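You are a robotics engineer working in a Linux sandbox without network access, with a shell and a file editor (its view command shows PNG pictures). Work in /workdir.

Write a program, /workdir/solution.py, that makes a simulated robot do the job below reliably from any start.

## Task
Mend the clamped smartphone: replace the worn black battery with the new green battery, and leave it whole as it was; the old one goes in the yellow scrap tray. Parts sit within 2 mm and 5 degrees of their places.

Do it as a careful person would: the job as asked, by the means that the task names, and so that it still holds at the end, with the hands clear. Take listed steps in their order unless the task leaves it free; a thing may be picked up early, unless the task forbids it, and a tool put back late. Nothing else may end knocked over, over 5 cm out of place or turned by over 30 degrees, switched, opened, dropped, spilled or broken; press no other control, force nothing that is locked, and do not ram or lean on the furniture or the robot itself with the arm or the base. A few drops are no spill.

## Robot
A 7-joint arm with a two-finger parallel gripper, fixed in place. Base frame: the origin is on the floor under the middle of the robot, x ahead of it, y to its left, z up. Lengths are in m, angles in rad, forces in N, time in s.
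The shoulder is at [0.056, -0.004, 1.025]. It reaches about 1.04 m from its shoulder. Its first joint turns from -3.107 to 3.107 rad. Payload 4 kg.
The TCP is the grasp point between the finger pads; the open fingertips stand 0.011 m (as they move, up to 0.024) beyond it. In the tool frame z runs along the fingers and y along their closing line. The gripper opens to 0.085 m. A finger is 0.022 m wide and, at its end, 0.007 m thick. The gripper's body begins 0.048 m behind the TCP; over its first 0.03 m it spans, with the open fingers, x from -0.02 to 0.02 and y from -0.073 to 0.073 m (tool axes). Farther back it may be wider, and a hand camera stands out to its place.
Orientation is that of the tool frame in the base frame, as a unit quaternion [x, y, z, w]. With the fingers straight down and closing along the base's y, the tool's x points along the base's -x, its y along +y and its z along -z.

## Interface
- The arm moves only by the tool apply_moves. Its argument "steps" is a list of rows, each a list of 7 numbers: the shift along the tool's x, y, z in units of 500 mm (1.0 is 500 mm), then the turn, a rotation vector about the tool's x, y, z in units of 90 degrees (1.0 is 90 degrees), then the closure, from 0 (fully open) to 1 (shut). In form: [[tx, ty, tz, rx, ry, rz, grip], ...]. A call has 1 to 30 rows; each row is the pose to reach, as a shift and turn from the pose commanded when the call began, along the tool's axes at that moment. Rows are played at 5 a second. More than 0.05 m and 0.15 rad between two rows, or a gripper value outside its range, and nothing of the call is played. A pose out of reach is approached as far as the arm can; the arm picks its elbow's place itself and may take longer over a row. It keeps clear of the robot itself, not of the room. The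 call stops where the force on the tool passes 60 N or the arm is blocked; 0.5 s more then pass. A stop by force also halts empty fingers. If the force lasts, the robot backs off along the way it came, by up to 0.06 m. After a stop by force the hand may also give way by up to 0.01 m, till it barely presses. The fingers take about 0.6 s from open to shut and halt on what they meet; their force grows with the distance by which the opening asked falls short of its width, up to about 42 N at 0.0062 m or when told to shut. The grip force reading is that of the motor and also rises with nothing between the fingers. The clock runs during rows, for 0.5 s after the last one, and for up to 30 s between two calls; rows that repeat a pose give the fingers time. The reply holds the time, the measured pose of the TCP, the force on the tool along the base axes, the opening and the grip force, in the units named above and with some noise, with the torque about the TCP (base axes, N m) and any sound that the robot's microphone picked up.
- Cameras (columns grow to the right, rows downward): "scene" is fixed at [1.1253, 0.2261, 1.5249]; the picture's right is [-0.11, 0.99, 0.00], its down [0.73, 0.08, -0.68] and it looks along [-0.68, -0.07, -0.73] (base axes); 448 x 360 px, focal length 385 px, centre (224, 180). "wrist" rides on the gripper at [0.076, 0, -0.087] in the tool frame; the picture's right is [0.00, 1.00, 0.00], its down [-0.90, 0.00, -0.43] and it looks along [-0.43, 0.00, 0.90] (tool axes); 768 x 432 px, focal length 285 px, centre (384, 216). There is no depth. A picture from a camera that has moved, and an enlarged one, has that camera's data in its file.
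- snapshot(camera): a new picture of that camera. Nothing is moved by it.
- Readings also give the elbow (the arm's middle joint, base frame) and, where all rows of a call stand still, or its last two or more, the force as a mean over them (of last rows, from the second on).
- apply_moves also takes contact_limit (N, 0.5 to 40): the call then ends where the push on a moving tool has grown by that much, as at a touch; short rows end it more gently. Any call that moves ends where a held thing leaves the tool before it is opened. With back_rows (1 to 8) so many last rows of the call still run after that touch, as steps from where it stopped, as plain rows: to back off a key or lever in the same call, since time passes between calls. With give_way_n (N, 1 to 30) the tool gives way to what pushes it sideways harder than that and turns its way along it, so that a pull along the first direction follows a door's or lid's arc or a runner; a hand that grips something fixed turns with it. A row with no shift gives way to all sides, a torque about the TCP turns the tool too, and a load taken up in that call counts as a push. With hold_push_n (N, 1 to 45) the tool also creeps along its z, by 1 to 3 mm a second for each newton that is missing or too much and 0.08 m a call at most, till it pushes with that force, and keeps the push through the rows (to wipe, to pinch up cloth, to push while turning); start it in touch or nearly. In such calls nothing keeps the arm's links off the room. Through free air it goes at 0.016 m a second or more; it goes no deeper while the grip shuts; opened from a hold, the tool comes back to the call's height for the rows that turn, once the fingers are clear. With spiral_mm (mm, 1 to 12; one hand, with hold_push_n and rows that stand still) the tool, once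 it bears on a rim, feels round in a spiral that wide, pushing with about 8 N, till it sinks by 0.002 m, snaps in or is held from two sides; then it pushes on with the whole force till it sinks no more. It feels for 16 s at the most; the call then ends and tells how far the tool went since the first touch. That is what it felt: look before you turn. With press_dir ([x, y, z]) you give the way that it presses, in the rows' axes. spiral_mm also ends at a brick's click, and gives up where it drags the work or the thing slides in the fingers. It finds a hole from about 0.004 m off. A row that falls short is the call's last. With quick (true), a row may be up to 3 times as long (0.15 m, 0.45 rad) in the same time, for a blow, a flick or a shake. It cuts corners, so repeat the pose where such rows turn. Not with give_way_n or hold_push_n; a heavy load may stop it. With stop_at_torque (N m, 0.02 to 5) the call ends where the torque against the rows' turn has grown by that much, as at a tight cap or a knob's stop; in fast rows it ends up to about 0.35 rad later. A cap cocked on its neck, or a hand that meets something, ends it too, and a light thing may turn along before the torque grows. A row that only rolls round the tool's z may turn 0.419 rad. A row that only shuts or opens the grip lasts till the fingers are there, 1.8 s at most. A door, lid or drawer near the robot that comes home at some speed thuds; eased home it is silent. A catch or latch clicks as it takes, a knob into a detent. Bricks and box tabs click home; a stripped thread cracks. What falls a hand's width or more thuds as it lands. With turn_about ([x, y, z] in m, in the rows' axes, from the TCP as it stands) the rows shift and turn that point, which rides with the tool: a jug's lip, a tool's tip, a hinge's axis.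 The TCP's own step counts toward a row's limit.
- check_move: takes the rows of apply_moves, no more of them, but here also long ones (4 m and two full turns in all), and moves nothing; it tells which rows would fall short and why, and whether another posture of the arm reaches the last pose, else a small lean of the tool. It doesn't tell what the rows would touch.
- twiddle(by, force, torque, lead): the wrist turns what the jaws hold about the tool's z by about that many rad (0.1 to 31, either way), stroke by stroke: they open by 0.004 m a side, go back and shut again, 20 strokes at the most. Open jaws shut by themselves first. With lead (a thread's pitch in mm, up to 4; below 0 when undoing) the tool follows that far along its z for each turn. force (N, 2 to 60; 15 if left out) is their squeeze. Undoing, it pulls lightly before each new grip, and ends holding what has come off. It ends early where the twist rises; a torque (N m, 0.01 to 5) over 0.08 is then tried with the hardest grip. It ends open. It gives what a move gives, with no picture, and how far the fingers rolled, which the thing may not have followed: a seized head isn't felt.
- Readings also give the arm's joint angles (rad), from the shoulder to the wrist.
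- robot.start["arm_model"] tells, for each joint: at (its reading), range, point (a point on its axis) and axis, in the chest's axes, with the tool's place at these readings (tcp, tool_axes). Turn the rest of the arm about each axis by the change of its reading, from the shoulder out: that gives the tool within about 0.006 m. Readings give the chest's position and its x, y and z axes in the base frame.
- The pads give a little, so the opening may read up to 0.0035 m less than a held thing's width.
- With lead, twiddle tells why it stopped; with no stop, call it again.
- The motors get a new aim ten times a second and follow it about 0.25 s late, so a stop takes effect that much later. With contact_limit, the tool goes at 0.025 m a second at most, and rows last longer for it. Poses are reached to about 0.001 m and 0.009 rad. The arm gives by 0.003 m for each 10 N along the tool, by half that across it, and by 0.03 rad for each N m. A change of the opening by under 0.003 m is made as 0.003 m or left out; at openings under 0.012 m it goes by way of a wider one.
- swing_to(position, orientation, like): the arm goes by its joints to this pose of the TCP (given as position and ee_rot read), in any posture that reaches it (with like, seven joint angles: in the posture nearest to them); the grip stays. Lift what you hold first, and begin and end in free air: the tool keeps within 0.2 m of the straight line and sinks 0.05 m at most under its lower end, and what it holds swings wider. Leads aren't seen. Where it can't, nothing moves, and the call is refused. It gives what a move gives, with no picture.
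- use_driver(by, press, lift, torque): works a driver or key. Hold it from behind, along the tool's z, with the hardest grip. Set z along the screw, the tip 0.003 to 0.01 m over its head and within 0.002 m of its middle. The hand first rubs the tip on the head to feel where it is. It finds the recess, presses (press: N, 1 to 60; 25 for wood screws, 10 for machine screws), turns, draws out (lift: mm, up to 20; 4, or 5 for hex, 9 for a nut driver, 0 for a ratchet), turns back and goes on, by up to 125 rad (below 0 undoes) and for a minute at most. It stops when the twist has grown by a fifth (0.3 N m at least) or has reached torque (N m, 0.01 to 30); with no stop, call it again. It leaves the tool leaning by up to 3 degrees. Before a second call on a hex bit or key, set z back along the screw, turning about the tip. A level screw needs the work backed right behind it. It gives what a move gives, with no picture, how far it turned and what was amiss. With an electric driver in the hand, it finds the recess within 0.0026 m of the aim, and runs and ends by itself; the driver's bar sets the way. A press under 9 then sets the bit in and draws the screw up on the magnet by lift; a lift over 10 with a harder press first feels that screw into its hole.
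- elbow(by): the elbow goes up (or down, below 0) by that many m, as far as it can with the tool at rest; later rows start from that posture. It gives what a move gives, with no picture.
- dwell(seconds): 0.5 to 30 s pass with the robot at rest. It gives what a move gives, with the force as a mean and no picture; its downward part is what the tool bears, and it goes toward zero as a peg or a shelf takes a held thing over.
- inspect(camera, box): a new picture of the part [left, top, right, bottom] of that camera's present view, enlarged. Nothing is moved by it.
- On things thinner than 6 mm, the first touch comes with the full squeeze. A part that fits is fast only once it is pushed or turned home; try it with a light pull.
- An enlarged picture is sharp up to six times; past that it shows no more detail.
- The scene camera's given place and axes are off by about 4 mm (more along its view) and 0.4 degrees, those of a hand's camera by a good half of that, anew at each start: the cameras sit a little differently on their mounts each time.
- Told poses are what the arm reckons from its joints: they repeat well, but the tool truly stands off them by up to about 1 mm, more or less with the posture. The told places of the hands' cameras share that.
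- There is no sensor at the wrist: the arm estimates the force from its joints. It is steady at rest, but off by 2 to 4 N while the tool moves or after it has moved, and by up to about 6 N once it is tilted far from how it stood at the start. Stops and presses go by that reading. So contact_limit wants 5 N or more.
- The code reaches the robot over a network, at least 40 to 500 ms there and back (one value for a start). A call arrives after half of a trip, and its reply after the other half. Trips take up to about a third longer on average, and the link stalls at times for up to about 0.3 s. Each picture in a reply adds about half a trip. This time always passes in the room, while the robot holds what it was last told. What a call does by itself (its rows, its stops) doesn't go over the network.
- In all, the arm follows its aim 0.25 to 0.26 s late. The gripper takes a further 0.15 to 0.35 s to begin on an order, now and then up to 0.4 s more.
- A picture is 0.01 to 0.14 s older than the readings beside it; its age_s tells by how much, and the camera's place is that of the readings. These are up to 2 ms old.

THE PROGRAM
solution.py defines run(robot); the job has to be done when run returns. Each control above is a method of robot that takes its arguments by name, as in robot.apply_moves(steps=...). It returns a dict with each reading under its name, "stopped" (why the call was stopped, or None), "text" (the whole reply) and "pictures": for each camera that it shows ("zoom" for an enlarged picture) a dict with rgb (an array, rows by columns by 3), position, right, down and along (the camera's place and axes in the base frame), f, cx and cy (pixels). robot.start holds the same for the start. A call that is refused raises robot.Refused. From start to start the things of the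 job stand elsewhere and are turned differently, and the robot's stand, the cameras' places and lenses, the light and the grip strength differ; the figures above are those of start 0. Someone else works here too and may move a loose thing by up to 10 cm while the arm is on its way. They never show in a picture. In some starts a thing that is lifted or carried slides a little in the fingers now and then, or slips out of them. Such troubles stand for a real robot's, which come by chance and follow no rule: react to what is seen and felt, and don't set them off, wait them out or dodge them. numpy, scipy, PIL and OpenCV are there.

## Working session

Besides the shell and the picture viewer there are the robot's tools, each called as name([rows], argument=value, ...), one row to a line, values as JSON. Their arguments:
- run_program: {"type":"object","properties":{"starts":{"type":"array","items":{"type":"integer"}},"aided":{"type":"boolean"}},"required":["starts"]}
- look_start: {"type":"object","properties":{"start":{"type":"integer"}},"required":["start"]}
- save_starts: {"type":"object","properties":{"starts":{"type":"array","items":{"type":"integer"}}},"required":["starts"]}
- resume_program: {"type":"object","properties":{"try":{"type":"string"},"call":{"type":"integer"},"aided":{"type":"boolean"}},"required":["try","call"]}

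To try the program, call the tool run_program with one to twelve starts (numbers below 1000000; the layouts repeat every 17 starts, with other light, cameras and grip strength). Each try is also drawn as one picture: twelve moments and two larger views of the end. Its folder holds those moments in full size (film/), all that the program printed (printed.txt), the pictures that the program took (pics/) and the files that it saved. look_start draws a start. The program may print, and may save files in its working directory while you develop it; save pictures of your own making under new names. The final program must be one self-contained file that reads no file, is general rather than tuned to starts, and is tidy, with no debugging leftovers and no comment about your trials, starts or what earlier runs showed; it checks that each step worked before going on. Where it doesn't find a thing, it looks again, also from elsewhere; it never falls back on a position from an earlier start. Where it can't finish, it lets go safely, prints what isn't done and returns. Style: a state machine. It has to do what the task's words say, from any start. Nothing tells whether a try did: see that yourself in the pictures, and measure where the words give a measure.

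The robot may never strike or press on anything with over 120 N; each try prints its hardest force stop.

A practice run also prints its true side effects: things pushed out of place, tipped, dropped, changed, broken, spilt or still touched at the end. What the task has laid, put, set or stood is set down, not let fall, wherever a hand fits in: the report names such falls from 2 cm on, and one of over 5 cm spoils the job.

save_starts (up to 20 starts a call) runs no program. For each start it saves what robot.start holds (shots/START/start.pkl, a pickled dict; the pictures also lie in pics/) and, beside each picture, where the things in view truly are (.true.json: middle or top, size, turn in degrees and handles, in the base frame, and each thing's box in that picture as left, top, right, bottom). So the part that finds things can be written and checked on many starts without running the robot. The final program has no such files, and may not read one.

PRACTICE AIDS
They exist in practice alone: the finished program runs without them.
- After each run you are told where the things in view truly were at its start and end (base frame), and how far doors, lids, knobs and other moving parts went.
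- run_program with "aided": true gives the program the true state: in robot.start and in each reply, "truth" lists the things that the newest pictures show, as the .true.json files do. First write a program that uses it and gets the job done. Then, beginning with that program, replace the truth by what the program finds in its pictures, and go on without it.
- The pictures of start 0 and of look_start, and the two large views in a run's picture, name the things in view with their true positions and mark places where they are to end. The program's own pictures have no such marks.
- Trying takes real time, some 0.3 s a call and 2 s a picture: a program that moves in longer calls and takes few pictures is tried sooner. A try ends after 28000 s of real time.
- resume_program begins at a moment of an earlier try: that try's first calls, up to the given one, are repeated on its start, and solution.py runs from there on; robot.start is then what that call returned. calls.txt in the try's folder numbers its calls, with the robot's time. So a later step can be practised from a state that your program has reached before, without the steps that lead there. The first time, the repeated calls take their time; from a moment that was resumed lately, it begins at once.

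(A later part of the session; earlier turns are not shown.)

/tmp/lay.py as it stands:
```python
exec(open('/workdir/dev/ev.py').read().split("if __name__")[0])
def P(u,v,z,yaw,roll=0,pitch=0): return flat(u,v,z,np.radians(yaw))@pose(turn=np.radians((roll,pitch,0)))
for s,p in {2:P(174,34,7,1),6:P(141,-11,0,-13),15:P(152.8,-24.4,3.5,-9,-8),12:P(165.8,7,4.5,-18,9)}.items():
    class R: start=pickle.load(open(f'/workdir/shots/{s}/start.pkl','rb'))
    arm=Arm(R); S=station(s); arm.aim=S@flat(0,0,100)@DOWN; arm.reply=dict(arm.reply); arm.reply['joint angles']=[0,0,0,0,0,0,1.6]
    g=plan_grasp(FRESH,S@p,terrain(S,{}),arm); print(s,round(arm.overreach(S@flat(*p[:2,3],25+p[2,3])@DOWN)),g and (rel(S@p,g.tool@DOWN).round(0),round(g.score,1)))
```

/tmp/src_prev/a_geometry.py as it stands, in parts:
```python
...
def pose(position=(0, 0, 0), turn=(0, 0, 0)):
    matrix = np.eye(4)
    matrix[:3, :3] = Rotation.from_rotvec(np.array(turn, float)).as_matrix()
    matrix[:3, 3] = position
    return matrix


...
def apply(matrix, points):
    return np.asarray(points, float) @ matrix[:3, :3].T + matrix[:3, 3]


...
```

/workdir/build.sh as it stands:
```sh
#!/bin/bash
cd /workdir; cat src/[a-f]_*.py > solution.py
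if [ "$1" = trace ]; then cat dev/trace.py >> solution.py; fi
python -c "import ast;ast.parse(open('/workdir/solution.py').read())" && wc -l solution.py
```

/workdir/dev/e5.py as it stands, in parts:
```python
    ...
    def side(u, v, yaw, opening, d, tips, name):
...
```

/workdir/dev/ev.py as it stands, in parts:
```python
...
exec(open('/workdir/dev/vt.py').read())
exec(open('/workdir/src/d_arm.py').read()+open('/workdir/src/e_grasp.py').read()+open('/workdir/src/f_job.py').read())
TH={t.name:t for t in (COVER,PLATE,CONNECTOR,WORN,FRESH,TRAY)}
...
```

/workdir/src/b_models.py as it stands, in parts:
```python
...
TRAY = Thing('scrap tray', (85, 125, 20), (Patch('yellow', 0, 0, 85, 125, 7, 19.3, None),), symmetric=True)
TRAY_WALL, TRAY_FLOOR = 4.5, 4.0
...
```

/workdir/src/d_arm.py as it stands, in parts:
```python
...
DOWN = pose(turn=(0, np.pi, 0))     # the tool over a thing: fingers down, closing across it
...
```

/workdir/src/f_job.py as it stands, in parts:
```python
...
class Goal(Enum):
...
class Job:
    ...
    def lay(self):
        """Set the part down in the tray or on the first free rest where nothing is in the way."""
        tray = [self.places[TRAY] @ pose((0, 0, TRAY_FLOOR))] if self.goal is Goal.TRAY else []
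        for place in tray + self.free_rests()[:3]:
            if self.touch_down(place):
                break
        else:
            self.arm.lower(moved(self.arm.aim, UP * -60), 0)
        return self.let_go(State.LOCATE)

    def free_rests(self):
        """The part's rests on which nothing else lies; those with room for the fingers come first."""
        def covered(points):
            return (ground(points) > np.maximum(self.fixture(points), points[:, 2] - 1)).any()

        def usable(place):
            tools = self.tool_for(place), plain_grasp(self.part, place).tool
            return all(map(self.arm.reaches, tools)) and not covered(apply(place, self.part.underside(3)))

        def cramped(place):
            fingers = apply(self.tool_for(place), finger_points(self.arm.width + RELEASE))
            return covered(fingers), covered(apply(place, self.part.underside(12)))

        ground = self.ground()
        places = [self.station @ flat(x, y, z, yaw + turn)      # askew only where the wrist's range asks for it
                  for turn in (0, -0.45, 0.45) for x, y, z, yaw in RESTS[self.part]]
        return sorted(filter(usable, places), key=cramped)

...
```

```bash
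cd /workdir; cat src/a_geometry.py src/d_arm.py src/e_grasp.py
```

```text
"""Replace the battery of a clamped smartphone.

Cover, coil plate and connector come off and are laid aside, the worn battery goes to the scrap
tray, then the new battery and the three parts are pressed home in the reverse order.

Lengths are in mm and poses are 4x4 matrices in the base frame, unless a name says otherwise.
"""
from copy import copy
from dataclasses import dataclass, field
from enum import Enum, auto
from itertools import product
from typing import NamedTuple

import cv2
import numpy as np
from scipy.optimize import linprog
from scipy.spatial.transform import Rotation

UP = np.array([0.0, 0.0, 1.0])


# ---------------------------------------------------------------- geometry

def pose(position=(0, 0, 0), turn=(0, 0, 0)):
    matrix = np.eye(4)
    matrix[:3, :3] = Rotation.from_rotvec(np.array(turn, float)).as_matrix()
    matrix[:3, 3] = position
    return matrix


def flat(x, y, z, yaw=0.0):
    return pose((x, y, z), (0, 0, yaw))


def moved(matrix, shift):
    return pose(shift) @ matrix


def apply(matrix, points):
    return np.asarray(points, float) @ matrix[:3, :3].T + matrix[:3, 3]


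def between(a, b):
    """Pose b as seen from pose a."""
    return np.linalg.solve(a, b)


def turn_of(matrix):
    return Rotation.from_matrix(matrix[:3, :3]).as_rotvec()


def yaw_of(matrix):
    return np.arctan2(matrix[1, 0], matrix[0, 0])


def tilt_of(matrix):
    return np.arccos(min(1.0, abs(matrix[2, 2])))


def wrap(angle):
    return (angle + np.pi) % (2 * np.pi) - np.pi


def ramp(value, low, high):
    return np.clip((value - low) / (high - low), 0, 1)


def fingertip(width):
    """How far the fingertips stand beyond the TCP at this opening (four-bar linkage)."""
    link = 57.15
    return 10.2 + link * (np.sqrt(1 - (width / 2 / link - 0.087) ** 2) - 0.755)


# ---------------------------------------------------------------- moving

FULL_OPENING = 85.0
SQUEEZE = 8.0                       # opening asked below a thing's width for the full grip force
RELEASE = 7.0                       # how far the fingers open to let go
TOUCH = 6.0                         # N
DOWN = pose(turn=(0, np.pi, 0))     # the tool over a thing: fingers down, closing across it


class Mishap(Exception):
    """A step went wrong; the job can go on after a new look."""


class Arm:
    """Moves the tool to poses in the base frame."""

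    def __init__(self, robot):
        self.robot, self.reply = robot, robot.start
        self.aim, self.opening = self.tool, FULL_OPENING
        self.held_width = None
        self.latched = False    # the last sound of a catch was its snap, not its pop
        model = robot.start['arm_model']
        points = 1000 * np.array(model['point'])
        self.shoulder = points[1] + 1000 * np.array(robot.start['chest position'])
        self.span = np.linalg.norm(np.diff(points[[1, 3, 5]], axis=0), axis=1).sum()
        self.hand_length = np.linalg.norm(1000 * np.array(model['tcp']) - points[5])

    @property
    def tool(self):
        return pose(1000 * np.array(self.reply['position']), Rotation.from_quat(self.reply['ee_rot']).as_rotvec())

    @property
    def width(self):
        return 1000 * self.reply['width']

    @property
    def force(self):
        return np.array(self.reply['contact_force'])

    def holding(self):
        return self.held_width is not None and self.width > self.held_width - SQUEEZE / 2

    def overreach(self, target):
        """How far the wrist would lie outside the arm's reach (below 0: inside)."""
        return np.linalg.norm(apply(target, (0, 0, -self.hand_length)) - self.shoulder) - self.span + 10

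    def leaned(self, target):
        """`target`, leaned outward about the TCP as far as is needed to reach it."""
        axis = np.cross(target[:3, 3] - self.shoulder, UP)
        for _ in range(40):
            if self.overreach(target) < 0:
                break
            target = target @ pose(turn=0.01 * axis / np.linalg.norm(axis) @ target[:3, :3])
        return target

    def bearing(self, tool):
        x, y = tool[:2, 3] - self.shoulder[:2]
        return np.arctan2(y, x)

    def facing(self, bearing, distance, height):
        """A pose round the shoulder, fingers down, with the hand camera on its right."""
        return moved(flat(0, 0, height, bearing) @ flat(distance, 0, 0, ACROSS) @ DOWN, self.shoulder)

    def straighten(self):
        """Take the posture in which every joint has room both ways: elbow up, over the line to the hand."""
        bearing = float(self.bearing(self.aim))
        for distance in (400, 480, 330):
            target = self.facing(bearing, distance, 70)
            try:
                self.reply = self.robot.swing_to(position=(target[:3, 3] / 1000).tolist(),
                                                 orientation=Rotation.from_matrix(target[:3, :3]).as_quat().tolist(),
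                                                 like=[bearing, 0.3, 0.0, 1.4, 0.0, 1.4, np.pi / 2])
            except self.robot.Refused:
                continue
            self.aim = self.tool
            return

    def swing(self, target):
        """The turn about the vertical that leads to `target`, and the last joint's angle there."""
        now = self.reply['joint angles'][6]
        carried = wrap(self.bearing(target) - self.bearing(self.aim))
        then = wrap(now + yaw_of(target) - yaw_of(self.aim) - carried)
        return then - now + carried, then

    def reaches(self, target):
        return self.overreach(target) < 0 and abs(self.swing(target)[1]) < 2.7

    def play(self, poses, **options):
        """Run one call through these poses. False if it ended short of the last one."""
        steps = [between(self.aim, target) for target in poses]
        closure = float(np.clip(1 - self.opening / FULL_OPENING, 0, 1))
        rows = [[*map(float, step[:3, 3] / 500), *map(float, turn_of(step) / (np.pi / 2)), closure] for step in steps]
        self.reply = self.robot.apply_moves(steps=rows, **options)
        text, stop = self.reply['text'], self.reply['stopped'] or ''
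        heard = ' '.join(line for line in text.splitlines() if line.startswith('heard'))
        if 'snap' in heard or 'pop' in heard:
            self.latched = heard.rfind('snap') > heard.rfind('pop')
        if 'out of reach' in text:
            self.aim = self.tool
            raise Mishap('a place is out of reach')
        if "row's line" in text:
            line = poses[-1][:3, 3] - self.aim[:3, 3]
            got = (self.tool[:3, 3] - self.aim[:3, 3]) @ line / max(line @ line, 1e-9)
            self.aim = moved(self.aim, got * line)
        else:
            self.aim = self.tool if stop else poses[-1]
            error = between(self.aim, self.tool)
            if np.linalg.norm(error[:3, 3]) < 2 and len(poses) > 1 and not options:
                self.aim = self.aim @ pose(0.3 * error[:3, 3], 0.3 * turn_of(error))     # the reckoning drifts
        if self.held_width and not self.holding():
            raise Mishap('it slipped out of the fingers')
        if stop and 'left the tool' not in stop and 'contact_limit' not in options:
            raise Mishap('the hand met something')
        return not stop

    def path(self, start, target, count):
        """`count` poses along the straight way, turning the way that the last joint allows."""
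        swing = self.swing(target)[0]
        rest = turn_of(between(pose(turn=swing * UP) @ start, target))
        poses = []
        for share in np.arange(1, count + 1) / count:
            poses.append(pose(turn=share * swing * UP) @ start @ pose(turn=share * rest))
            poses[-1][:3, 3] = (1 - share) * start[:3, 3] + share * target[:3, 3]
        return poses

    def move(self, target, stride=40.0, touch=False):
        """Go straight to `target`. With `touch`, stop at a contact and give False."""
        options = {'contact_limit': TOUCH} if touch else {}
        target = self.leaned(target)
        for _ in range(12):
            turn = abs(self.swing(target)[0]) + np.arccos(min(1, self.aim[:3, 2] @ target[:3, 2]))
            count = int(max(np.linalg.norm(target[:3, 3] - self.aim[:3, 3]) / stride, turn / 0.13)) + 1
            poses = self.path(self.aim, target, count)[:min(30, int(1.8 * count / max(turn, 0.01)))]
            if self.play(poses, **options):
                if len(poses) == count:
                    return True
            elif 'left the tool' not in self.reply['stopped']:
                return False
        raise Mishap('the arm does not get there')

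    def shift(self, vector, **options):
        return self.move(moved(self.aim, vector), **options)

    def travel(self, target, height, stride=40.0):
        """Go to `target` with the TCP no lower than `height` on the way."""
        if self.aim[2, 3] < height - 2:
            self.shift(UP * (height - self.aim[2, 3]), stride=stride)
        self.move(moved(target, UP * max(0, height - target[2, 3])), stride)
        if target[2, 3] < height:
            self.move(target, stride)

    def set_opening(self, opening):
        self.opening = float(np.clip(opening, 0, FULL_OPENING))
        self.play([self.aim])

    def level(self, height):
        """Bring the TCP to a height more exactly than one move does, unless something bears it up."""
        for _ in range(5):
            error = height - self.tool[2, 3]
            borne = self.tool[2, 3] - self.aim[2, 3]
            if borne > 1.8:
                self.shift(UP * borne)
            if borne > 1.8 or abs(error) < 0.3:
                break
            self.shift(UP * 0.8 * error)

    def lower(self, target, overshoot):
        """Come down onto `target` by touch. Gives how far above it the tool stopped."""
        for _ in range(4):
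            before = self.tool[2, 3]
            free = self.move(moved(target, -UP * overshoot), stride=2, touch=True)
            gap = self.tool[2, 3] - target[2, 3]
            if free or gap < 2.5 or before - self.tool[2, 3] < 1:    # an early touch has to be felt twice
                break
        if free and overshoot:
            self.shift(UP * (self.tool[2, 3] - self.aim[2, 3]))
        return gap

    def settle(self):
        self.reply = self.robot.dwell(seconds=0.5)

    def release(self):
        self.held_width = None
        self.set_opening(self.width + RELEASE)


class Eyes:
    """Takes pictures, and keeps the correction of the hand camera's mount."""

    def __init__(self, robot, arm):
        self.robot, self.arm = robot, arm
        self.mount = np.eye(4)
        self.blank = robot.start['pictures']['wrist']
        self.in_tool = between(arm.tool, View(self.blank).told)

    def view(self, reply, name):
        return View(reply['pictures'][name], self.mount, self.arm.tool, self.arm.width)

    def wide(self):
        return self.view(self.robot.snapshot(camera='wrist'), 'wrist')

    def scene(self):
        return View(self.robot.snapshot(camera='scene')['pictures']['scene'])

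    def close(self, thing, place, margin):
        """An enlarged picture of a thing and `margin` around it."""
        self.arm.settle()
        lens = View(self.blank)
        lens.camera = self.arm.tool @ self.in_tool @ self.mount
        pixels = lens.project(apply(place, thing.corners() + np.sign(thing.corners()) * (margin, margin, 0)))
        frame = np.array(lens.rgb.shape[1::-1])
        size = frame * np.clip((np.ptp(pixels, axis=0) / frame).max(), 1 / 6, 1)
        corner = np.clip((pixels.min(0) + pixels.max(0) - size) / 2, 0, frame - size)
        box = [int(round(value)) for value in (*corner, *(corner + size))]
        return self.view(self.robot.inspect(camera='wrist', box=box), 'zoom')


# ---------------------------------------------------------------- choosing a grip

PAD_WIDTH, TIP_THICKNESS = 22.0, 7.8
PUSH_LAG = 2.0                                                          # lost to the rounded tip and to play
GOOD_GRASP = 1.8                                                        # score
SQUARE = [(0, 0, 0)]                                                    # turns of the hand against a thing
TWISTED = [(0, 0, twist) for twist in (-0.24, -0.12, 0.12, 0.24)]
LEANED = list(product((-0.12, -0.06, 0, 0.06, 0.12), np.linspace(-0.55, 0.55, 11), [0]))
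PUSHING_HANDS = ((0, 0), (84, 0), (84, 0.14), (45, 0), (45, 0.2))      # opening and roll

# A finger's underside from its pad outward: distance from the pad's face, height over the tip, half width.
FINGER = ((0, 0, 12), (2.6, 0, 12), (5.2, 0, 12), (7.8, 0, 12), (10.4, 5.4, 12), (13, 5.4, 12), (14.5, 8.5, 12),
          (16, 11, 12), (18.5, 19, 14), (21, 24, 14), (24, 29, 14), (27, 33, 14), (30, 38, 14))


@dataclass
class Grasp:
    tool: np.ndarray
    width: float        # of the thing
    span: float         # the opening at which the fingers touch it; wider where they are twisted against it
    opening: float
    score: float = 0.0


@dataclass
class Push:
    tool: np.ndarray    # at its beginning
    opening: float
    way: np.ndarray
    score: float        # above 0 if the thing can be gripped afterwards


def surface(thing, place, points):
    """Height of a thing's top over each point; far below where it isn't."""
    x, y, _ = apply(np.linalg.inv(place), np.c_[points[:, :2], np.full(len(points), place[2, 3])]).T
    top = np.max([np.where(patch.distance(x, y) < 0, patch.top, -1000) for patch in thing.patches], axis=0)
    if thing is TRAY:
        top = np.where(TRAY.patches[0].distance(x, y) < -TRAY_WALL, TRAY_FLOOR, top)
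    return apply(place, np.c_[x, y, top])[:, 2]


def terrain(station, places):
    """A function that gives the height of the station, or of what lies on it, under points."""
    def ground(points):
        heights = [surface(thing, place, points) + 1 for thing, place in places.items()]
        return np.max([np.maximum(surface(STATION, station, points), station[2, 3] - 2), *heights], axis=0)
    return ground


def finger_points(*openings):
    """The undersides of both fingers at these openings, in the tool's frame."""
    return np.array([(x * half, side * (opening / 2 + out), fingertip(opening) - height)
                     for opening, (out, height, half) in product(openings, FINGER)
                     for x, side in product(np.linspace(-1, 1, 11), (-1, 1))])


def plain_grasp(thing, place):
    """The grip with which a part goes into the phone and comes out of it."""
    width = thing.handle.width
    x, tip = thing.hold
    return Grasp(place @ pose((x, 0, tip + fingertip(width))) @ DOWN, width, width, width + 8)


def grasps(thing, place, ground, arm, turns):
    """All grips on a loose thing that are in reach and for which the fingers find room over `ground`.

    They differ in the side that is gripped, the room left before closing, the place along that side,
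    the skew of the hand against a sloping thing, and its further turn: twisted, the hand may fit where
    it wouldn't otherwise, and leaned it reaches farther, but only the pads' edges or corners hold then.
    """
    handle = thing.handle
    for quarter, room, (roll, pitch, twist) in product(range(4), (8, 5.5, 3.5), turns):
        across, along = (handle.length, handle.width) if quarter % 2 else (handle.width, handle.length)
        top = thing.thin_end if quarter % 2 and thing.thin_end else thing.size[2]
        depth = top - thing.hold[1]
        span = across / np.cos(twist) + PAD_WIDTH * np.tan(abs(twist)) + top * abs(roll)
        if span + room > FULL_OPENING - 1:
            continue
        fingers = finger_points(*np.linspace(across + 1, span + room, 3))
        base = place @ flat(handle.x, 0, 0, quarter * np.pi / 2)
        upright = flat(*base[:3, 3], yaw_of(base))
        slope = turn_of(between(upright, base))[0]
        skews = [skew for skew in (0, 0.05, 0.1, 0.2) if skew < abs(slope) - 0.015] + [abs(slope)]
        home = (thing.hold[0] - handle.x) * np.cos(quarter * np.pi / 2)
        sideways = 0 if thing.knob else along / 2 - 3
        for offset, skew in product({home, *np.linspace(-sideways, sideways, 25)}, skews):
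            middle = base @ pose((offset, 0, top / 2))
            tool = upright @ pose(turn=(slope - np.sign(slope) * skew, 0, 0)) @ pose(turn=(roll, pitch, twist)) @ DOWN
            tool[:3, 3] = middle[:3, 3]
            edges = apply(between(tool, middle), [(0, side * across / 2, top / 2) for side in (-1, 1)])[:, 2]
            tool = tool @ pose((0, 0, edges.max() + depth - fingertip(span)))
            if not arm.reaches(tool) or abs(offset) + 25 * abs(pitch) > along / 2:
                continue
            points = apply(tool, fingers)
            lift = max(0, (ground(points) + 0.6 - points[:, 2]).max() / abs(tool[2, 2]))
            overlap = depth - lift + 10 * np.tan(abs(pitch))
            if overlap > min(2.7, top - 1):
                score = (min(overlap, 3.6) + 0.1 * room - 0.03 * abs(offset - home) - (0, 1.1, 1.2, 0.9)[quarter]
                         - 3 * (skew + abs(roll) + abs(pitch) + abs(twist)) - (1.2 if skew > 0.11 else 0))
                yield Grasp(tool @ pose((0, 0, -lift)), across, span, span + room, score)


def plan_grasp(thing, place, ground, arm, failed=()):
    """The best grip on a loose thing, or None. Grips like the `failed` ones come last."""
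    far = arm.overreach(flat(*place[:2, 3], place[2, 3] + 25) @ DOWN) > -10
    choices = ((SQUARE, GOOD_GRASP), (SQUARE + (LEANED if far else TWISTED), -np.inf))
    for repeats, (turns, least) in product((0, 1) if failed else (0,), choices):
        for grasp in sorted(grasps(thing, place, ground, arm, turns), key=lambda grasp: -grasp.score):
            if grasp.score > least and sum(alike(grasp.tool, tool, 9, 0.1) for tool in failed) <= repeats:
                return grasp
    return None


def settled(thing, place, ground):
    """The pose in which a thing comes to rest on the ground under `place`."""
    points = apply(place, thing.underside(-1))
    levers = np.c_[np.ones(len(points)), points[:, :2] - place[:2, 3]]
    height, along_x, along_y = linprog((1, 0, 0), -levers, -ground(points), bounds=(None, None)).x
    return pose((*place[:2, 3], height), np.arctan((along_y, -along_x, 0))) @ flat(0, 0, 0, yaw_of(place))


def pushes(thing, place, ground, arm, quarter, distance):
    """All ways to push a thing along one of its axes with the back of a finger.

    The other finger is shut against that one, or trails it, raised by a roll of the hand.
    """
    base = place @ flat(0, 0, 0, quarter * np.pi / 2)
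    heading = flat(0, 0, 0, yaw_of(base))
    length, width = thing.size[quarter % 2], thing.size[1 - quarter % 2]
    for aside, (opening, roll), gap in product((0, -0.2, 0.2, -0.35, 0.35), PUSHING_HANDS, (1.5, 4, 8)):
        tip = apply(base, (-length / 2, aside * width, 0)) - gap * heading[:3, 0]
        to_tool = pose((-opening / 2 - TIP_THICKNESS, 0, fingertip(opening)), np.pi / 2 * UP) @ DOWN
        tool = moved(heading, tip) @ pose(turn=(0, roll, 0)) @ to_tool
        way = (distance + gap + PUSH_LAG) * heading[:3, 0]
        points = apply(tool, finger_points(opening))
        swept = np.vstack([points + share * way for share in np.linspace(0, 1, int(distance / 3) + 3)])
        rise = max(0.3, (ground(swept) + 0.6 - swept[:, 2]).max())
        clear = rise < 2.4 and (surface(thing, place, points) < points[:, 2] + rise).all()
        if clear and arm.reaches(tool) and arm.reaches(moved(tool, way)):
            veer = max(0, abs(aside) * width - 9) * distance     # pushed off its middle, it turns away
            yield Push(moved(tool, UP * rise), opening, way, -0.004 * veer)


def plan_push(thing, place, ground, fixture, arm):
    """The best push that takes a hemmed-in thing to where it can be gripped, or None.

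    `fixture` is the part of the ground that can't yield.
    """
    best = None
    for distance, quarter in product((6, 11, 17, 24, 32, 45), range(4)):
        end = moved(place, flat(0, 0, 0, yaw_of(place) + quarter * np.pi / 2)[:3, 0] * distance)
        under = apply(end, thing.underside(-2))
        push = next(pushes(thing, place, ground, arm, quarter, distance), None)
        if push is None or (fixture(under) > under[:, 2] + 2.5).any():
            continue
        shoves = (ground(under) > under[:, 2] + 3).any()
        grasp = plan_grasp(thing, end if shoves else settled(thing, end, ground), ground, arm)
        push.score += (max(grasp.score, 3) if grasp else 0) - 0.02 * distance - 1.5 * shoves
        best = max(best or push, push, key=lambda choice: choice.score)
        if best.score > 3:
            break
    return best
```

```bash
cd /workdir; cat src/b_models.py src/c_vision.py
```

```text
# ---------------------------------------------------------------- shapes of the things

@dataclass(frozen=True)
class Patch:
    """A rounded rectangle of one colour. Its sides keep that colour down to `foot` (None: no clear edge)."""
    colour: str
    x: float
    y: float
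    length: float
    width: float
    radius: float
    top: float
    foot: float

    def distance(self, x, y):
        """Signed distance from the outline, negative inside."""
        dx = np.abs(x - self.x) - self.length / 2 + self.radius
        dy = np.abs(y - self.y) - self.width / 2 + self.radius
        outside = np.hypot(np.maximum(dx, 0), np.maximum(dy, 0))
        return outside + np.minimum(np.maximum(dx, dy), 0) - self.radius

    def outline(self, count):
        """Evenly spaced points of the outline, and their outward normals."""
        angle = np.linspace(0, 2 * np.pi, 360, endpoint=False) + np.pi / 360
        ray = np.stack([np.cos(angle), np.sin(angle)], 1)
        core = np.array([self.length, self.width]) / 2 - self.radius
        line = np.sign(ray) * core + self.radius * ray
        line = np.vstack([line, line[:1]])
        run = np.r_[0, np.cumsum(np.linalg.norm(np.diff(line, axis=0), axis=1))]
        at = (np.arange(count) + 0.5) * run[-1] / count
        points = np.stack([np.interp(at, run, line[:, k]) for k in (0, 1)], 1)
        normals = points - np.clip(points, -core, core)
        return points + (self.x, self.y), normals / np.linalg.norm(normals, axis=1, keepdims=True)


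def disc(colour, x, y, diameter, top):
    return Patch(colour, x, y, diameter, diameter, diameter / 2, top, top)


def block(x0, x1, y0, y1, top):
    return Patch('plain', (x0 + x1) / 2, (y0 + y1) / 2, x1 - x0, y1 - y0, 0.1, top, 0)


@dataclass(frozen=True, eq=False)
class Thing:
    """A thing's own frame lies under its middle; x runs along the phone when it is seated."""
    name: str
    size: tuple
    patches: tuple              # its body, the main marking of its top, then others
    symmetric: bool = False     # looks the same after half a turn
    seat: tuple = None          # its place in the station's frame
    hold: tuple = None          # best x of the fingers, and height of their tips
    leeway: tuple = None        # how far both may be off when it is put into the phone
    knob: Patch = None          # what it is held by, if not by its sides
    thin_end: float = None      # its height at one end, if that is lower than the rest
    snaps: bool = True          # is heard going home; otherwise it only sinks to its floor

    @property
    def handle(self):
        """The shape that the fingers close on."""
        return self.knob or Patch('plain', 0, 0, *self.size[:2], 0, self.size[2], 0)

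    def corners(self):
        return np.array(list(product((-0.5, 0.5), (-0.5, 0.5), (0, 1)))) * self.size

    def bare(self, k, x, y):
        """Which points lie on patch `k` and under no later one."""
        own, *later = (patch.distance(x, y) < 0 for patch in self.patches[k:])
        return own & ~np.any(later, axis=0)

    def underside(self, margin):
        """A grid of points under the thing and `margin` around it."""
        x, y = (np.linspace(-1, 1, 30) * (side / 2 + margin) for side in self.size[:2])
        return np.array(list(product(x, y, [0])))


def battery(name, colour):
    patches = (Patch(colour, 4, 0, 63.3, 43.75, 2.1, 4.4, 1.3), Patch('light', 27.7, 0, 9.1, 40, 0.3, 5, 5),
               Patch('orange', -32, 0, 7.7, 43.8, 0.3, 2.5, 0))
    return Thing(name, (72, 44, 5), patches,
                 seat=(17, 0, 24), hold=(0, 0.7), leeway=(7, 1.5), thin_end=2.5, snaps=False)


KNOB = disc('light', 4, 0, 35.6, 21)
COVER = Thing('back cover', (147, 72, 21),
              (Patch('blue', 0, 0, 146.6, 71.2, 8.4, 7.9, None), KNOB,
               disc('dark', -57.9, 16.9, 11.7, 12.2), disc('dark', -43.9, 16.9, 11.7, 12.2)),
              seat=(0, 0, 24), hold=(KNOB.x, 11.5), leeway=(8, 5), knob=KNOB)
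PLATE = Thing('coil plate', (78, 56, 3),
              (Patch('dark', 0, 0, 77.8, 55.8, 0.5, 3, 0.6), disc('orange', -6, 0, 44.05, 3.5),
               disc('plain', -6, 0, 19.45, 3.5)),
              seat=(29, 0, 29), hold=(0, -2), leeway=(12, 3))
CONNECTOR = Thing('connector', (16, 24, 4.4),
                  (Patch('orange', 0, 0, 16, 24, 1.8, 3.9, None), Patch('plain', 0, 0, 9, 16, 1.4, 4.25, 4.25)),
                  symmetric=True, seat=(-20.8, 0, 26.7), hold=(-3, 0.9), leeway=(3, 1.5))
WORN = battery('worn battery', 'dark')
FRESH = battery('new battery', 'green')
TRAY = Thing('scrap tray', (85, 125, 20), (Patch('yellow', 0, 0, 85, 125, 7, 19.3, None),), symmetric=True)
TRAY_WALL, TRAY_FLOOR = 4.5, 4.0

# The repair station; its frame lies on the mat under the middle of the clamped phone.
RIB_TOP, CAN_TOP = 7, 28.5
STATION = Thing('station', (635, 190, 34), (
    block(-310, 325, -105, 85, 0), block(-99, 99, -50, 50, 12), block(-72, 72, -36, 36, 24),    # mat, holder, phone
    block(-86, 86, -20, 20, 23), block(85, 104, -8, 8, 28),                                     # clamp
    block(-67, -19, -30, 30, 26.1), block(-32, -19, -14, 14, 27),                               # board, socket
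    block(-65, -36, -27, -2, CAN_TOP),                                                          # shield can
    *(disc('plain', x, 16.9, 13, 31.5) for x in (-57.9, -43.9)),                                # lenses
    block(52, 68, -30, 30, 29), *(block(59, 63, y - 2, y + 2, 34) for y in (-18, 18)),          # pegs
    *(block(x, x + 15, y - 1, y + 1, 27.5) for x in (-19, 37) for y in (-23.3, 23.3)),          # rails
    *(block(135, 195, y - 2, y + 2, RIB_TOP) for y in (-72, -46, 22, 48)),                      # ribs on the mat
    *(block(x - 2, x + 2, -85, 15, RIB_TOP) for x in (-278, -246))))

# Where parts can lie so that the fingers get round them again: x, y, z and yaw at the station.
ACROSS = -np.pi / 2
RIB_RESTS = [(x, y, RIB_TOP, 0) for y in (-59, 35) for x in (162, 152)]
RESTS = {
    COVER: [(-180, -10, 0, ACROSS), (-200, -10, 0, ACROSS), (-160, -10, 0, ACROSS)],
    PLATE: [(-262, -35, RIB_TOP, ACROSS), (-269, -35, RIB_TOP, ACROSS), *RIB_RESTS],
    CONNECTOR: [(-50, -16, CAN_TOP, 0), (-121, 0, 0, 0), (-121, -65, 0, 0), (0, -80, 0, 0)],
    FRESH: RIB_RESTS,
    WORN: RIB_RESTS,
}


# ---------------------------------------------------------------- seeing

HUES = {'orange': (0, 14, 34, 44, 0.35, 0.55), 'yellow': (24, 33, 54, 68, 0.45, 0.6),
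        'green': (70, 95, 145, 170, 0.15, 0.35), 'blue': (203, 213, 240, 260, 0.12, 0.3)}

ROUGH_FIT, GOOD_FIT, SURE_FIT, PERFECT_FIT = 0.42, 0.58, 0.75, 0.93     # shares of the outlines that match

# How far a pose may be off its guess: x, y, z in mm, then the turns about them in rad.
LOOSE = (10, 10, 10, 0.3, 0.3, 0.3)
UPRIGHT = (10, 10, 10, 0.001, 0.001, 0.3)
LEVEL = (10, 10, 0.05, 0.001, 0.001, 0.3)
RESTING = (10, 10, 0.4, 0.01, 0.01, 0.3)
HELD = (5, 0.7, 5, 0.02, 0.1, 0.02)
HELD_BY_KNOB = (5, 0.7, 5, 0.02, 0.1, 0.1)
MOUNT = (2.5, 2.5, 4, 0.005, 0.005, 0.005)

# The planes on which a thing is sought that leans on something.
SLOPES = [pose(turn=(tilt * np.cos(way), tilt * np.sin(way), 0))
          for tilt, way in product((0.4, 0.8), np.arange(8) * np.pi / 4)]


def likeness(rgb, colour):
    """How well each pixel fits a named colour, from 0 to 1."""
    hue, saturation, value = np.moveaxis(cv2.cvtColor(rgb, cv2.COLOR_RGB2HSV), -1, 0)
    saturation = saturation * value / (value + 15)
    if colour in HUES:
        a, b, c, d, pale, full = HUES[colour]
        return ramp(hue, a, b) * ramp(hue, d, c) * ramp(saturation, pale, full)
    plain, bright = ramp(saturation, 0.42, 0.2), ramp(np.log(value + 1), 3.5, 5.4)
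    return plain * {'light': bright, 'dark': 1 - bright, 'plain': 1}[colour]


class View:
    """A picture with its camera. `mount` is the correction of the camera's told pose."""

    def __init__(self, picture, mount=None, tool=None, opening=0.0):
        self.rgb = np.asarray(picture['rgb'], np.float32)
        self.focal = picture['f']
        self.centre = np.array([picture['cx'], picture['cy']])
        axes = np.stack([picture[key] for key in ('right', 'down', 'along')], 1)
        self.told = pose(1000 * np.array(picture['position']), Rotation.from_matrix(axes).as_rotvec())
        self.camera = self.told if mount is None else self.told @ mount
        self.tool, self.opening = tool, opening

    def project(self, points):
        local = apply(np.linalg.inv(self.camera), points)
        return self.centre + self.focal * local[..., :2] / np.maximum(local[..., 2:], 1)

    def pixel_size(self, point):
        return max(apply(np.linalg.inv(self.camera), point)[2], 1) / self.focal

    def sample(self, points, spacing):
        """Colours at a grid of points, smoothed to suit their spacing."""
        blur = 0.4 * spacing / self.pixel_size(points.reshape(-1, 3).mean(0))
        rgb = cv2.GaussianBlur(self.rgb, (0, 0), blur) if blur > 0.5 else self.rgb
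        pixels = (self.project(points) - 0.5).astype(np.float32)
        return cv2.remap(rgb, pixels, None, cv2.INTER_LINEAR, borderMode=cv2.BORDER_REPLICATE)

    def match(self, points, spacing, colour):
        """How well a grid of points is seen to have a colour."""
        return (likeness(self.sample(points, spacing), colour) * self.shows(points)).astype(np.float32)

    def shows(self, points):
        """Which points are in the picture and not behind the hand."""
        pixels = self.project(points)
        seen = ((pixels > 2) & (pixels < np.array(self.rgb.shape[1::-1]) - 2)).all(-1)
        if self.tool is None:
            return seen
        to_tool = np.linalg.inv(self.tool)
        eye = apply(to_tool, self.camera[:3, 3])
        ray = apply(to_tool, points) - eye
        for x in (13, 0, -13):
            share = np.minimum((eye[0] - x) / np.maximum(-ray[..., 0], 1e-6), 1)
            px, py, pz = np.moveaxis(eye + share[..., None] * ray, -1, 0)
            span = self.opening / 2 + 10 + 1.1 * (fingertip(self.opening) - pz)
            finger = (pz < fingertip(self.opening) + 2) & (abs(py) > self.opening / 2 - 1.5) & (abs(py) < span)
            seen &= ~((px < 13.5) & (finger | (pz < -32)))
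        return seen


def candidates(thing, view, centre, reach, count, slopes=(np.eye(4),)):
    """Likely poses of a thing within `reach` of `centre`, lying on one of the `slopes` through that point."""
    cell = max(0.9, max(thing.size) / 55)
    margin = round(np.hypot(*thing.size[:2]) / 2 / cell) + 4
    axis = np.arange(-round(reach / cell) - margin, round(reach / cell) + margin + 1) * cell
    grid = np.stack([*np.meshgrid(axis, axis), np.zeros((len(axis),) * 2)], -1)
    planes = [moved(slope, centre) for slope in slopes]
    maps = [[view.match(apply(plane, grid + UP * patch.top), cell, patch.colour) for patch in thing.patches]
            for plane in planes]
    kx, ky = np.meshgrid(*[np.arange(-margin, margin + 1) * cell] * 2)
    found = []
    for yaw in np.radians(np.arange(0, 360, 7.5)):
        x, y = kx * np.cos(yaw) + ky * np.sin(yaw), ky * np.cos(yaw) - kx * np.sin(yaw)
        kernels = []
        for k, patch in enumerate(thing.patches):
            inside, distance = thing.bare(k, x, y), patch.distance(x, y)
            around = (distance > 0) & (distance < 3 * cell)
            kernels.append((inside / inside.sum() - 0.6 * around / around.sum()).astype(np.float32))
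        for plane, matches in zip(planes, maps):
            score = np.prod([0.05 + np.maximum(cv2.matchTemplate(match, kernel, cv2.TM_CCORR), 0)
                             for match, kernel in zip(matches, kernels)], axis=0)
            row, column = np.unravel_index(score.argmax(), score.shape)
            found.append((score.max() ** (1 / len(kernels)), plane @ flat(*grid[row + margin, column + margin], yaw)))
    best = []
    for score, place in sorted(found, key=lambda entry: -entry[0]):
        if score > 0.25 and len(best) < count and not any(alike(place, other, 10, 0.2) for other in best):
            best.append(place)
    return best


def body_match(thing, place, view, k=0):
    """How well patch `k` of a thing at `place` shows the thing's main colour."""
    patch = thing.patches[k]
    x, y = np.meshgrid(*(np.linspace(-0.4, 0.4, 12) * side for side in (patch.length, patch.width)))
    x, y = x + patch.x, y + patch.y
    points = apply(place, np.stack([x, y, np.full(x.shape, patch.top)], -1))
    seen = thing.bare(k, x, y) & view.shows(points)
    return view.match(points, 1, thing.patches[0].colour)[seen].sum() / max(seen.sum(), 1)


def face_down(thing, place, view):
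    """Whether a part shows its main colour where the marking of its top should be."""
    return body_match(thing, place, view, 1) > 0.8 * body_match(thing, place, view)


def alike(a, b, distance, angle):
    gap = between(a, b)
    return np.linalg.norm(gap[:3, 3]) < distance and np.linalg.norm(turn_of(gap)) < angle


def edge_strength(profiles, colour, side):
    """How clearly a colour ends at each place of these profiles, judged from `side` samples each way."""
    def halves(values):
        windows = np.lib.stride_tricks.sliding_window_view(values, 2 * side + 1, 1)
        return windows[..., :side].mean(-1), windows[..., -side:].mean(-1)

    match, value = likeness(profiles, colour), profiles.max(-1) + 1
    if colour in HUES:      # a deep shadow beside a thing takes on its hue
        match *= ramp(value / ((value * match).max(1, keepdims=True) + 1), 0.3, 0.55)
    inner, outer = halves(match)
    if colour != 'dark':
        return inner - outer
    contrast = abs(np.subtract(*halves(np.log(profiles + 10)))).max(-1)     # dark also ends on other greys
    return np.maximum(inner - outer, 0.6 * ramp(inner, 0.1, 0.35) * np.tanh(4 * contrast))


def find_edges(thing, place, view, reach):
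    """Search across each outline of a thing at `place` for the edge of its colour.

    Gives the model points, the planes through the camera that hold the edges found (in the
    camera's axes), each point's share of its outline, and the number of outlines in view.
    """
    side, steps = 3, 8
    step = max(reach / steps, 0.7 * view.pixel_size(place[:3, 3]))
    offsets = np.arange(-steps - side, steps + side + 1) * step
    middle = offsets[side:-side]
    preference = (1 - 0.3 * (middle / middle[-1]) ** 2) * (abs(middle) < reach + step)
    eye = apply(np.linalg.inv(place), view.camera[:3, 3])
    points, planes, shares, shown = [], [], [], 0
    for patch in thing.patches:
        xy, normal = patch.outline(int(14 + (patch.length + patch.width) / 2))
        facing = ((eye[:2] - xy) * normal).sum(1) > 0
        point = np.c_[xy, np.where(facing, patch.foot or 0, patch.top)]
        across = np.c_[normal, np.zeros(len(xy))] @ place[:3, :3].T
        along = np.cross(place[:3, 2], across)
        line = apply(place, point)[:, None] + offsets[:, None] * across[:, None]
        strip = view.sample(np.concatenate([line + shift * along[:, None] for shift in (-0.6, 0, 0.6)], 1), step)
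        profiles = strip.reshape(len(xy), 3, -1, 3).mean(1)
        strength = edge_strength(profiles, patch.colour, side)
        rows, best = np.arange(len(xy)), (strength * preference).argmax(1)
        colours = profiles[rows[:, None], best[:, None] + np.arange(2 * side + 1)]
        contrast = colours[:, 0] - colours[:, -1]
        share = np.einsum('nkc,nc->nk', colours - colours[:, -1:], contrast)
        share = np.clip(share / ((contrast ** 2).sum(1, keepdims=True) + 1e-6), 0, 1)
        edge = line[rows, best] + ((share.sum(1) - 0.5) * step)[:, None] * across
        plane = np.cross(edge - view.camera[:3, 3], along) @ view.camera[:3, :3]
        seen = view.shows(apply(place, point)) & view.shows(edge) & ~(facing & (patch.foot is None))
        good = seen & (strength[rows, best] > 0.2)
        points.append(point[good])
        planes.append(plane[good] / np.linalg.norm(plane[good], axis=1, keepdims=True))
        shares.append(np.full(good.sum(), 1 / max(seen.sum(), len(xy) / 3)))
        shown += min(1, 3 * seen.mean())
    return np.vstack(points), np.vstack(planes), np.concatenate(shares), shown


class Fit(NamedTuple):
    place: np.ndarray
    quality: float      # the share of the outlines in view that was matched
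    mount: np.ndarray   # the correction of the camera's mount


def fit(thing, guess, views, slack, reach=4.0, mount_slack=None, sightings=None):
    """Fit a thing's outlines to the views, starting from `guess`, or from its pose in each (`sightings`).

    `slack` is how far the pose may be off in each of its six ways (mm, rad). With `mount_slack`
    the camera's mount is fitted too. Each view but the last may be a little off its told place.
    """
    spread = np.array([*slack, *[0.3] * (3 * len(views) - 3), *(mount_slack or ())], float)
    state = np.zeros(len(spread))
    views = [copy(view) for view in views]
    told = [view.camera for view in views]

    def unpack(x):
        mount = pose(x[-6:-3], x[-3:]) if mount_slack else np.eye(4)
        shifts = [*x[6:3 + 3 * len(views)].reshape(-1, 3), np.zeros(3)]
        return guess @ pose(x[:3], x[3:6]), [moved(camera @ mount, shift) for camera, shift in zip(told, shifts)], mount

    def misfit(x):
        place, cameras, _ = unpack(x)
        return np.concatenate([(apply(between(camera, place), points) * planes).sum(1)
                               for camera, (points, planes, *_) in zip(cameras, edges)])

    for scope in (reach, reach, reach / 2, 1.5, 1.0, 0.8):
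        places, sightings = sightings or [unpack(state)[0]] * len(views), None
        edges = [find_edges(thing, place, view, scope) for place, view in zip(places, views)]
        for _ in range(4):
            error = misfit(state)
            slope = np.stack([(misfit(state + 1e-4 * unit) - error) / 1e-4 for unit in np.eye(len(state))], 1)
            weight = 4 / (1 + (error / (0.3 * scope)) ** 2) ** 2
            normal = slope.T @ (weight[:, None] * slope) + np.diag(spread ** -2)
            state -= np.linalg.solve(normal, slope.T @ (weight * error) + state / spread ** 2)
        for view, camera in zip(views, unpack(state)[1]):
            view.camera = camera
    blur = max(0.4, 0.6 * views[0].pixel_size(guess[:3, 3]))
    matched = np.concatenate([shares for _, _, shares, _ in edges])[abs(misfit(state)) < blur].sum()
    quality = matched / max(0.8 * len(thing.patches), sum(shown for *_, shown in edges))
    place, _, mount = unpack(state)
    return Fit(place, quality * ramp(body_match(thing, place, views[-1]), 0.1, 0.28), mount)


def best_fit(thing, guesses, views, slack, enough=PERFECT_FIT):
    """The best fit from any of the guesses, or the first one that is good enough."""
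    best = Fit(None, 0.0, None)
    for guess in guesses:
        rough = fit(thing, guess, views[-1:], slack, 5)
        best = max(best, fit(thing, rough.place, views, slack, 3), key=lambda result: result.quality)
        if best.quality > enough:
            break
    return best


def recognise(thing, views, centres, reach, expected=(), enough=PERFECT_FIT):
    """The best fit of a thing as it is expected, or level within `reach` of a centre, or leaning there."""
    count = 24 if thing is PLATE and expected else 3        # its coil looks alike at all turns
    level = [guess for centre in centres for guess in candidates(thing, views[-1], centre, reach, count)]
    best = best_fit(thing, [*expected, *level], views, LEVEL if thing is TRAY else LOOSE, enough)
    if best.quality < SURE_FIT and thing is not TRAY:
        leaning = candidates(thing, views[-1], np.mean(centres, axis=0), reach + 10, 8, SLOPES)
        best = max(best, best_fit(thing, leaning, views, LOOSE, enough), key=lambda result: result.quality)
    return best
```

```bash
cd /workdir; ls; ls dev; cat dev/sum.sh; ls tries 2>/dev/null | tail -5
```

```text
build.sh
dev
pics
runs
shots
solution.py
src
start0
ba.py
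base.py
drop.py
e1.py
e2.py
e3.py
e4.py
e5.py
e6.py
ev.py
exp.sh
far.py
lay.py
mkdrop.sh
mont.py
mounts.pkl
refine.py
sum.sh
trace.py
vis.py
vt.py
x0.npy
#!/bin/bash
# short digest of traced runs
for d in /workdir/runs/$1*; do echo "### $(basename $d) $(grep -c '' $d/calls.txt) calls; $(tail -1 $d/printed.txt | cut -c1-40)"; awk '/^== /{s=$2" "$3" "$4; printf "%s", (($2=="locate"||$2=="advance")?"":substr($2,1,3) substr($3,1,1) substr($4,1,1) " ")} /MISHAP/{printf "[%s] ", substr($0,11,40)} /measured.*None/{printf "{miss %s} ", $2} /held False/{printf "{unseen} "} /## DROP/{printf "DROP "} END{print ""}' $d/trace.txt | sed 's/grabc lifbc laybc gracp lifcp laycp gract lifct layct/ASIDE/; s/gract lifct insct prect gracp lifcp inscp precp grabc lifbc insbc prebc/CLOSE/'; done
```

```bash
cd /workdir; ls shots | head -40 | tr '\n' ' '; echo; python - <<'E'
import json,glob
f=sorted(glob.glob('shots/0/**/*scene*.true.json',recursive=True))[0]
print(open(f).read()[:3000])
E
cat dev/lay.py | head -40
```

```text
0 1 10 100 11 12 13 14 15 16 17 18 19 2 20 200 201 202 203 204 205 206 207 208 209 210 211 212 213 214 215 216 217 218 219 220 221 222 223 224 
{"time_s": 0.0, "things": [{"name": "new green battery", "centre": [0.533, 0.32, 0.771], "size": [0.072, 0.044, 0.005], "yaw": -47.0, "tilt": 17, "foot_top_z": [0.762, 0.78], "box": [275, 206, 309, 228]}, {"name": "phone back cover", "centre": [0.421, 0.407, 0.797], "size": [0.147, 0.072, 0.021], "yaw": -45.0, "tilt": 0, "foot_top_z": [0.786, 0.807], "box": [297, 160, 354, 202]}, {"name": "yellow scrap tray", "top": [0.594, 0.211, 0.766], "size": [0.076, 0.116], "yaw": -45.0}, {"name": "scrap tray", "centre": [0.594, 0.211, 0.772], "size": [0.085, 0.125, 0.02], "yaw": -45.0, "tilt": 0, "foot_top_z": [0.762, 0.782], "box": [216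, 207, 276, 261]}, {"name": "phone leaflet", "centre": [0.767, 0.063, 0.829], "size": [0.29, 0.199, 0.138], "yaw": -45.0, "tilt": 0, "foot_top_z": [0.76, 0.898], "box": [84, 231, 252, 360]}]}
import sys; sys.path.insert(0,'dev')
from vis import *
ims=[]
for s in range(17):
    th={}
    for c in ('scene','wrist'):
        for t in json.load(open(f'shots/{s}/pics/000_{c}.true.json'))['things']: th[t['name']]=t
    C=np.array(th['phone back cover']['centre'])*[1,1,0]
    b=th['new green battery']; d=np.array(b['centre'])-C; t=th['yellow scrap tray']; e=np.array(t['top'])-C
    print(s,'C uv',round(C@U,3),round(C@V,3),'bat',round(d@U*1000),round(d@V*1000),b['centre'][2],b['yaw']+45,b['tilt'],b['foot_top_z'],'tray',round(e@U*1000),round(e@V*1000),t['yaw']+45,'r',round(np.hypot(t['top'][0]-.056,t['top'][1]),3))
    im=ortho(load(f'shots/{s}/pics/000_scene.png'),C,(-0.33,0.34),(-0.12,0.10),0.769,0.001,0)
    cv2.putText(im,str(s),(5,20),0,0.6,(255,255,255))
    ims.append(im)
ims.append(ims[0]*0)
Image.fromarray(np.vstack([np.hstack(ims[k:k+3]) for k in range(0,18,3)])).save('pics/m.png')
```

```bash
cd /workdir; python - <<'E'
p='src/f_job.py'
s=open(p).read()
old="""        tray = [self.places[TRAY] @ pose((0, 0, TRAY_FLOOR))] if self.goal is Goal.TRAY else []
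"""
new="""        tray = [self.tray_place()] if self.goal is Goal.TRAY else []
"""
assert old in s
s=s.replace(old,new)
old="""    def free_rests(self):
"""
new='''    def tray_place(self):
        """The held part in the middle of the tray, with the hand upright and its camera on the phone's side."""
        place = self.places[TRAY] @ DOWN @ self.grip
        place[:3, 3] = apply(self.places[TRAY], (0, 0, TRAY_FLOOR))
        return place

    def free_rests(self):
'''
assert s.count(old)==1
s=s.replace(old,new)
open(p,'w').write(s)
E
cat dev/mkdrop.sh; cat dev/drop.py; cat dev/trace.py
```

```text
#!/bin/bash
cd /workdir; ./build.sh trace; sed "s/__DROP__/$1/; s/__SEED__/${2:-0}/" dev/drop.py >> solution.py

# ======== development: drop each part once on its way (not part of the final program)
_DROP = __DROP__
_dropped = []; _rng = [None]
_travel = Arm.travel
def _t(self, target, height, stride=40.0):
    j = _J[0]
    if j is not None and self.held_width and np.linalg.norm((target - self.aim)[:2, 3]) > 60:
        key = (j.part.name, j.goal)
        if _rng[0] is None: _rng[0] = np.random.default_rng(int(self.robot.start['pictures']['scene']['rgb'].sum()) + __SEED__)
        if _dropped.count(key) < 2 and any(k in j.part.name for k in _DROP):
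            _dropped.append(key); r = _rng[0]
            if self.aim[2, 3] < height - 2: self.shift(UP * (height - self.aim[2, 3]), stride=stride)
            mid = self.path(self.aim, moved(target, UP * max(0, height - target[2, 3])), 20)[r.integers(2, 19)]
            mid = mid @ pose((r.normal(0, 5), r.normal(0, 7), -3), r.normal(0, 1, 3) * (0.06, 0.06, 0.1))
            self.move(mid, stride)
            _L('## DROP', j.part.name, _rel(self.tool @ j.grip))
            o, h = self.opening, self.held_width; self.held_width = None
            self.set_opening(self.width + 8); self.settle(); self.set_opening(o); self.held_width = h
            self.play([self.aim])
    return _travel(self, target, height, stride)
Arm.travel = _t

# ======== development tracing (not part of the final program)
import pickle as _pickle, time as _time
_log = open('trace.txt', 'w', buffering=1); _J = [None]; _fits = []
def _rel(T):
    S = _J[0].station if _J[0] is not None and _J[0].station is not None else np.eye(4)
    g = between(S, T)
    if g[2, 2] < 0: g = g @ DOWN
    return '(%.1f %.1f %.1f | %.1f %.1f %.1f)' % (*g[:3, 3], *np.degrees(turn_of(g)))
def _L(*a): print(*a, file=_log)
def _wrap(cls, name, after):
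    f = getattr(cls, name)
    def g(self, *a, **k):
        r = f(self, *a, **k); after(self, r, *a, **k); return r
    setattr(cls, name, g)
for _s in State:
    if _s is State.END: continue
    def _mk(n):
        f = getattr(Job, n)
        def g(self):
            _J[0] = self; _L(f'== {n} {self.part.name} t={self.arm.reply["time_s"]} call={self.arm.robot._n}', *([np.round(self.arm.reply['joint angles'], 1)] if n in ('locate', 'survey') else []))
            try: return f(self)
            except Mishap as e: _L('!! MISHAP', e); raise
        setattr(Job, n, g)
    _mk(_s.name.lower())
_play = Arm.play
def _p(self, poses, **o):
    try: return _play(self, poses, **o)
    finally:
        r = self.reply; e = self.tool[:3, 3] - self.aim[:3, 3]
        if _J[0].station is not None: e = e @ _J[0].station[:3, :3]
        x = [l[:70] for l in r['text'].split('\n') if l.startswith(('heard', 'stopped', 'out of'))]
        _L('    mv', _rel(self.tool), 'e', np.round(e, 1), 'F', np.round(self.force).astype(int), 'w %.1f' % self.width, 'gf %d' % r['gripper_force'], *x)
Arm.play = _p
_fit = fit
def fit(thing, guess, views, slack, reach=4.0, mount_slack=None, sightings=None):
    r = _fit(thing, guess, views, slack, reach, mount_slack, sightings)
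    _L('     fit', thing.name, len(views), _rel(guess), '->', _rel(r[0]), 'q %.2f' % r[1], *([np.round(r[2][:3, 3], 2), np.round(np.degrees(turn_of(r[2])), 2)] if mount_slack else []))
    return r
_view = Eyes.view
def _v(self, reply, name):
    v = _view(self, reply, name); v.call = self.robot._n - 1
    for t in reply.get('truth', []):
        if 'tilt' in t and any(k in t['name'] for k in ('battery c', 'coil', 'back cover', 'black battery', 'green battery', 'scrap')):
            c = np.array(t['centre']) * 1000; c[2] = t['foot_top_z'][0] * 1000
            if _seen.get(t['name']) != (t['centre'], t['yaw'], t['tilt']):
                _seen[t['name']] = (t['centre'], t['yaw'], t['tilt']); _L('      TRUE', t['name'], _rel(flat(*c, np.radians(t['yaw']))), 'tilt', t['tilt'])
    _meta.append(dict(call=v.call, name=name, tool=v.tool, opening=v.opening, mount=self.mount, station=_J[0].station, part=_J[0].part.name))
    _pickle.dump(_meta, open('meta.pkl', 'wb')); return v
_seen = {}; _meta = []
Eyes.view = _v
def _held(self, r):
    _L('  held', r, 'part', _rel(self.arm.tool @ self.grip), 'offset', np.round((np.linalg.inv(self.grip) - np.linalg.inv(self.square_grip()))[:3, 3], 2), np.round(np.degrees(turn_of(self.square_grip() @ np.linalg.inv(self.grip))), 1))
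    _meta[-1].update(kind='held', thing=self.part.name, place=self.arm.tool @ self.grip, ok=r); _pickle.dump(_meta, open('meta.pkl', 'wb'))
_wrap(Job, 'see_held', _held)
def _meas(self, r, thing, near):
    _L('  measured', thing.name, None if r is None else _rel(r))
    for m in _meta[-2:]: m.update(kind='measure', thing=thing.name, place=r, near=near)
    _pickle.dump(_meta, open('meta.pkl', 'wb'))
_wrap(Job, 'measure', _meas)
_wrap(Arm, 'lower', lambda self, r, *a: _L('  lowered gap %.2f' % r))
_plan = plan_grasp
def plan_grasp(*a):
    t = _time.time(); g = _plan(*a); _L('  plan', g and (_rel(g.tool), g.width, g.opening, round(g.score, 2)), '%.1fs' % (_time.time() - t)); return g
_push = plan_push
def plan_push(*a):
    g = _push(*a); _L('  push', g and (_rel(g.tool), g.opening, round(g.score, 2), np.round(g.way @ _J[0].station[:3, :3], 1))); return g
_wrap(Arm, 'straighten', lambda self, r: _L('  straightened', np.round(self.reply['joint angles'], 2), np.round(self.tool[:3, 3]), self.reply['time_s'], self.reply['stopped']))
```

```bash
cd /workdir; dev/mkdrop.sh "('worn',)" 7
```

```text
1412 solution.py
```

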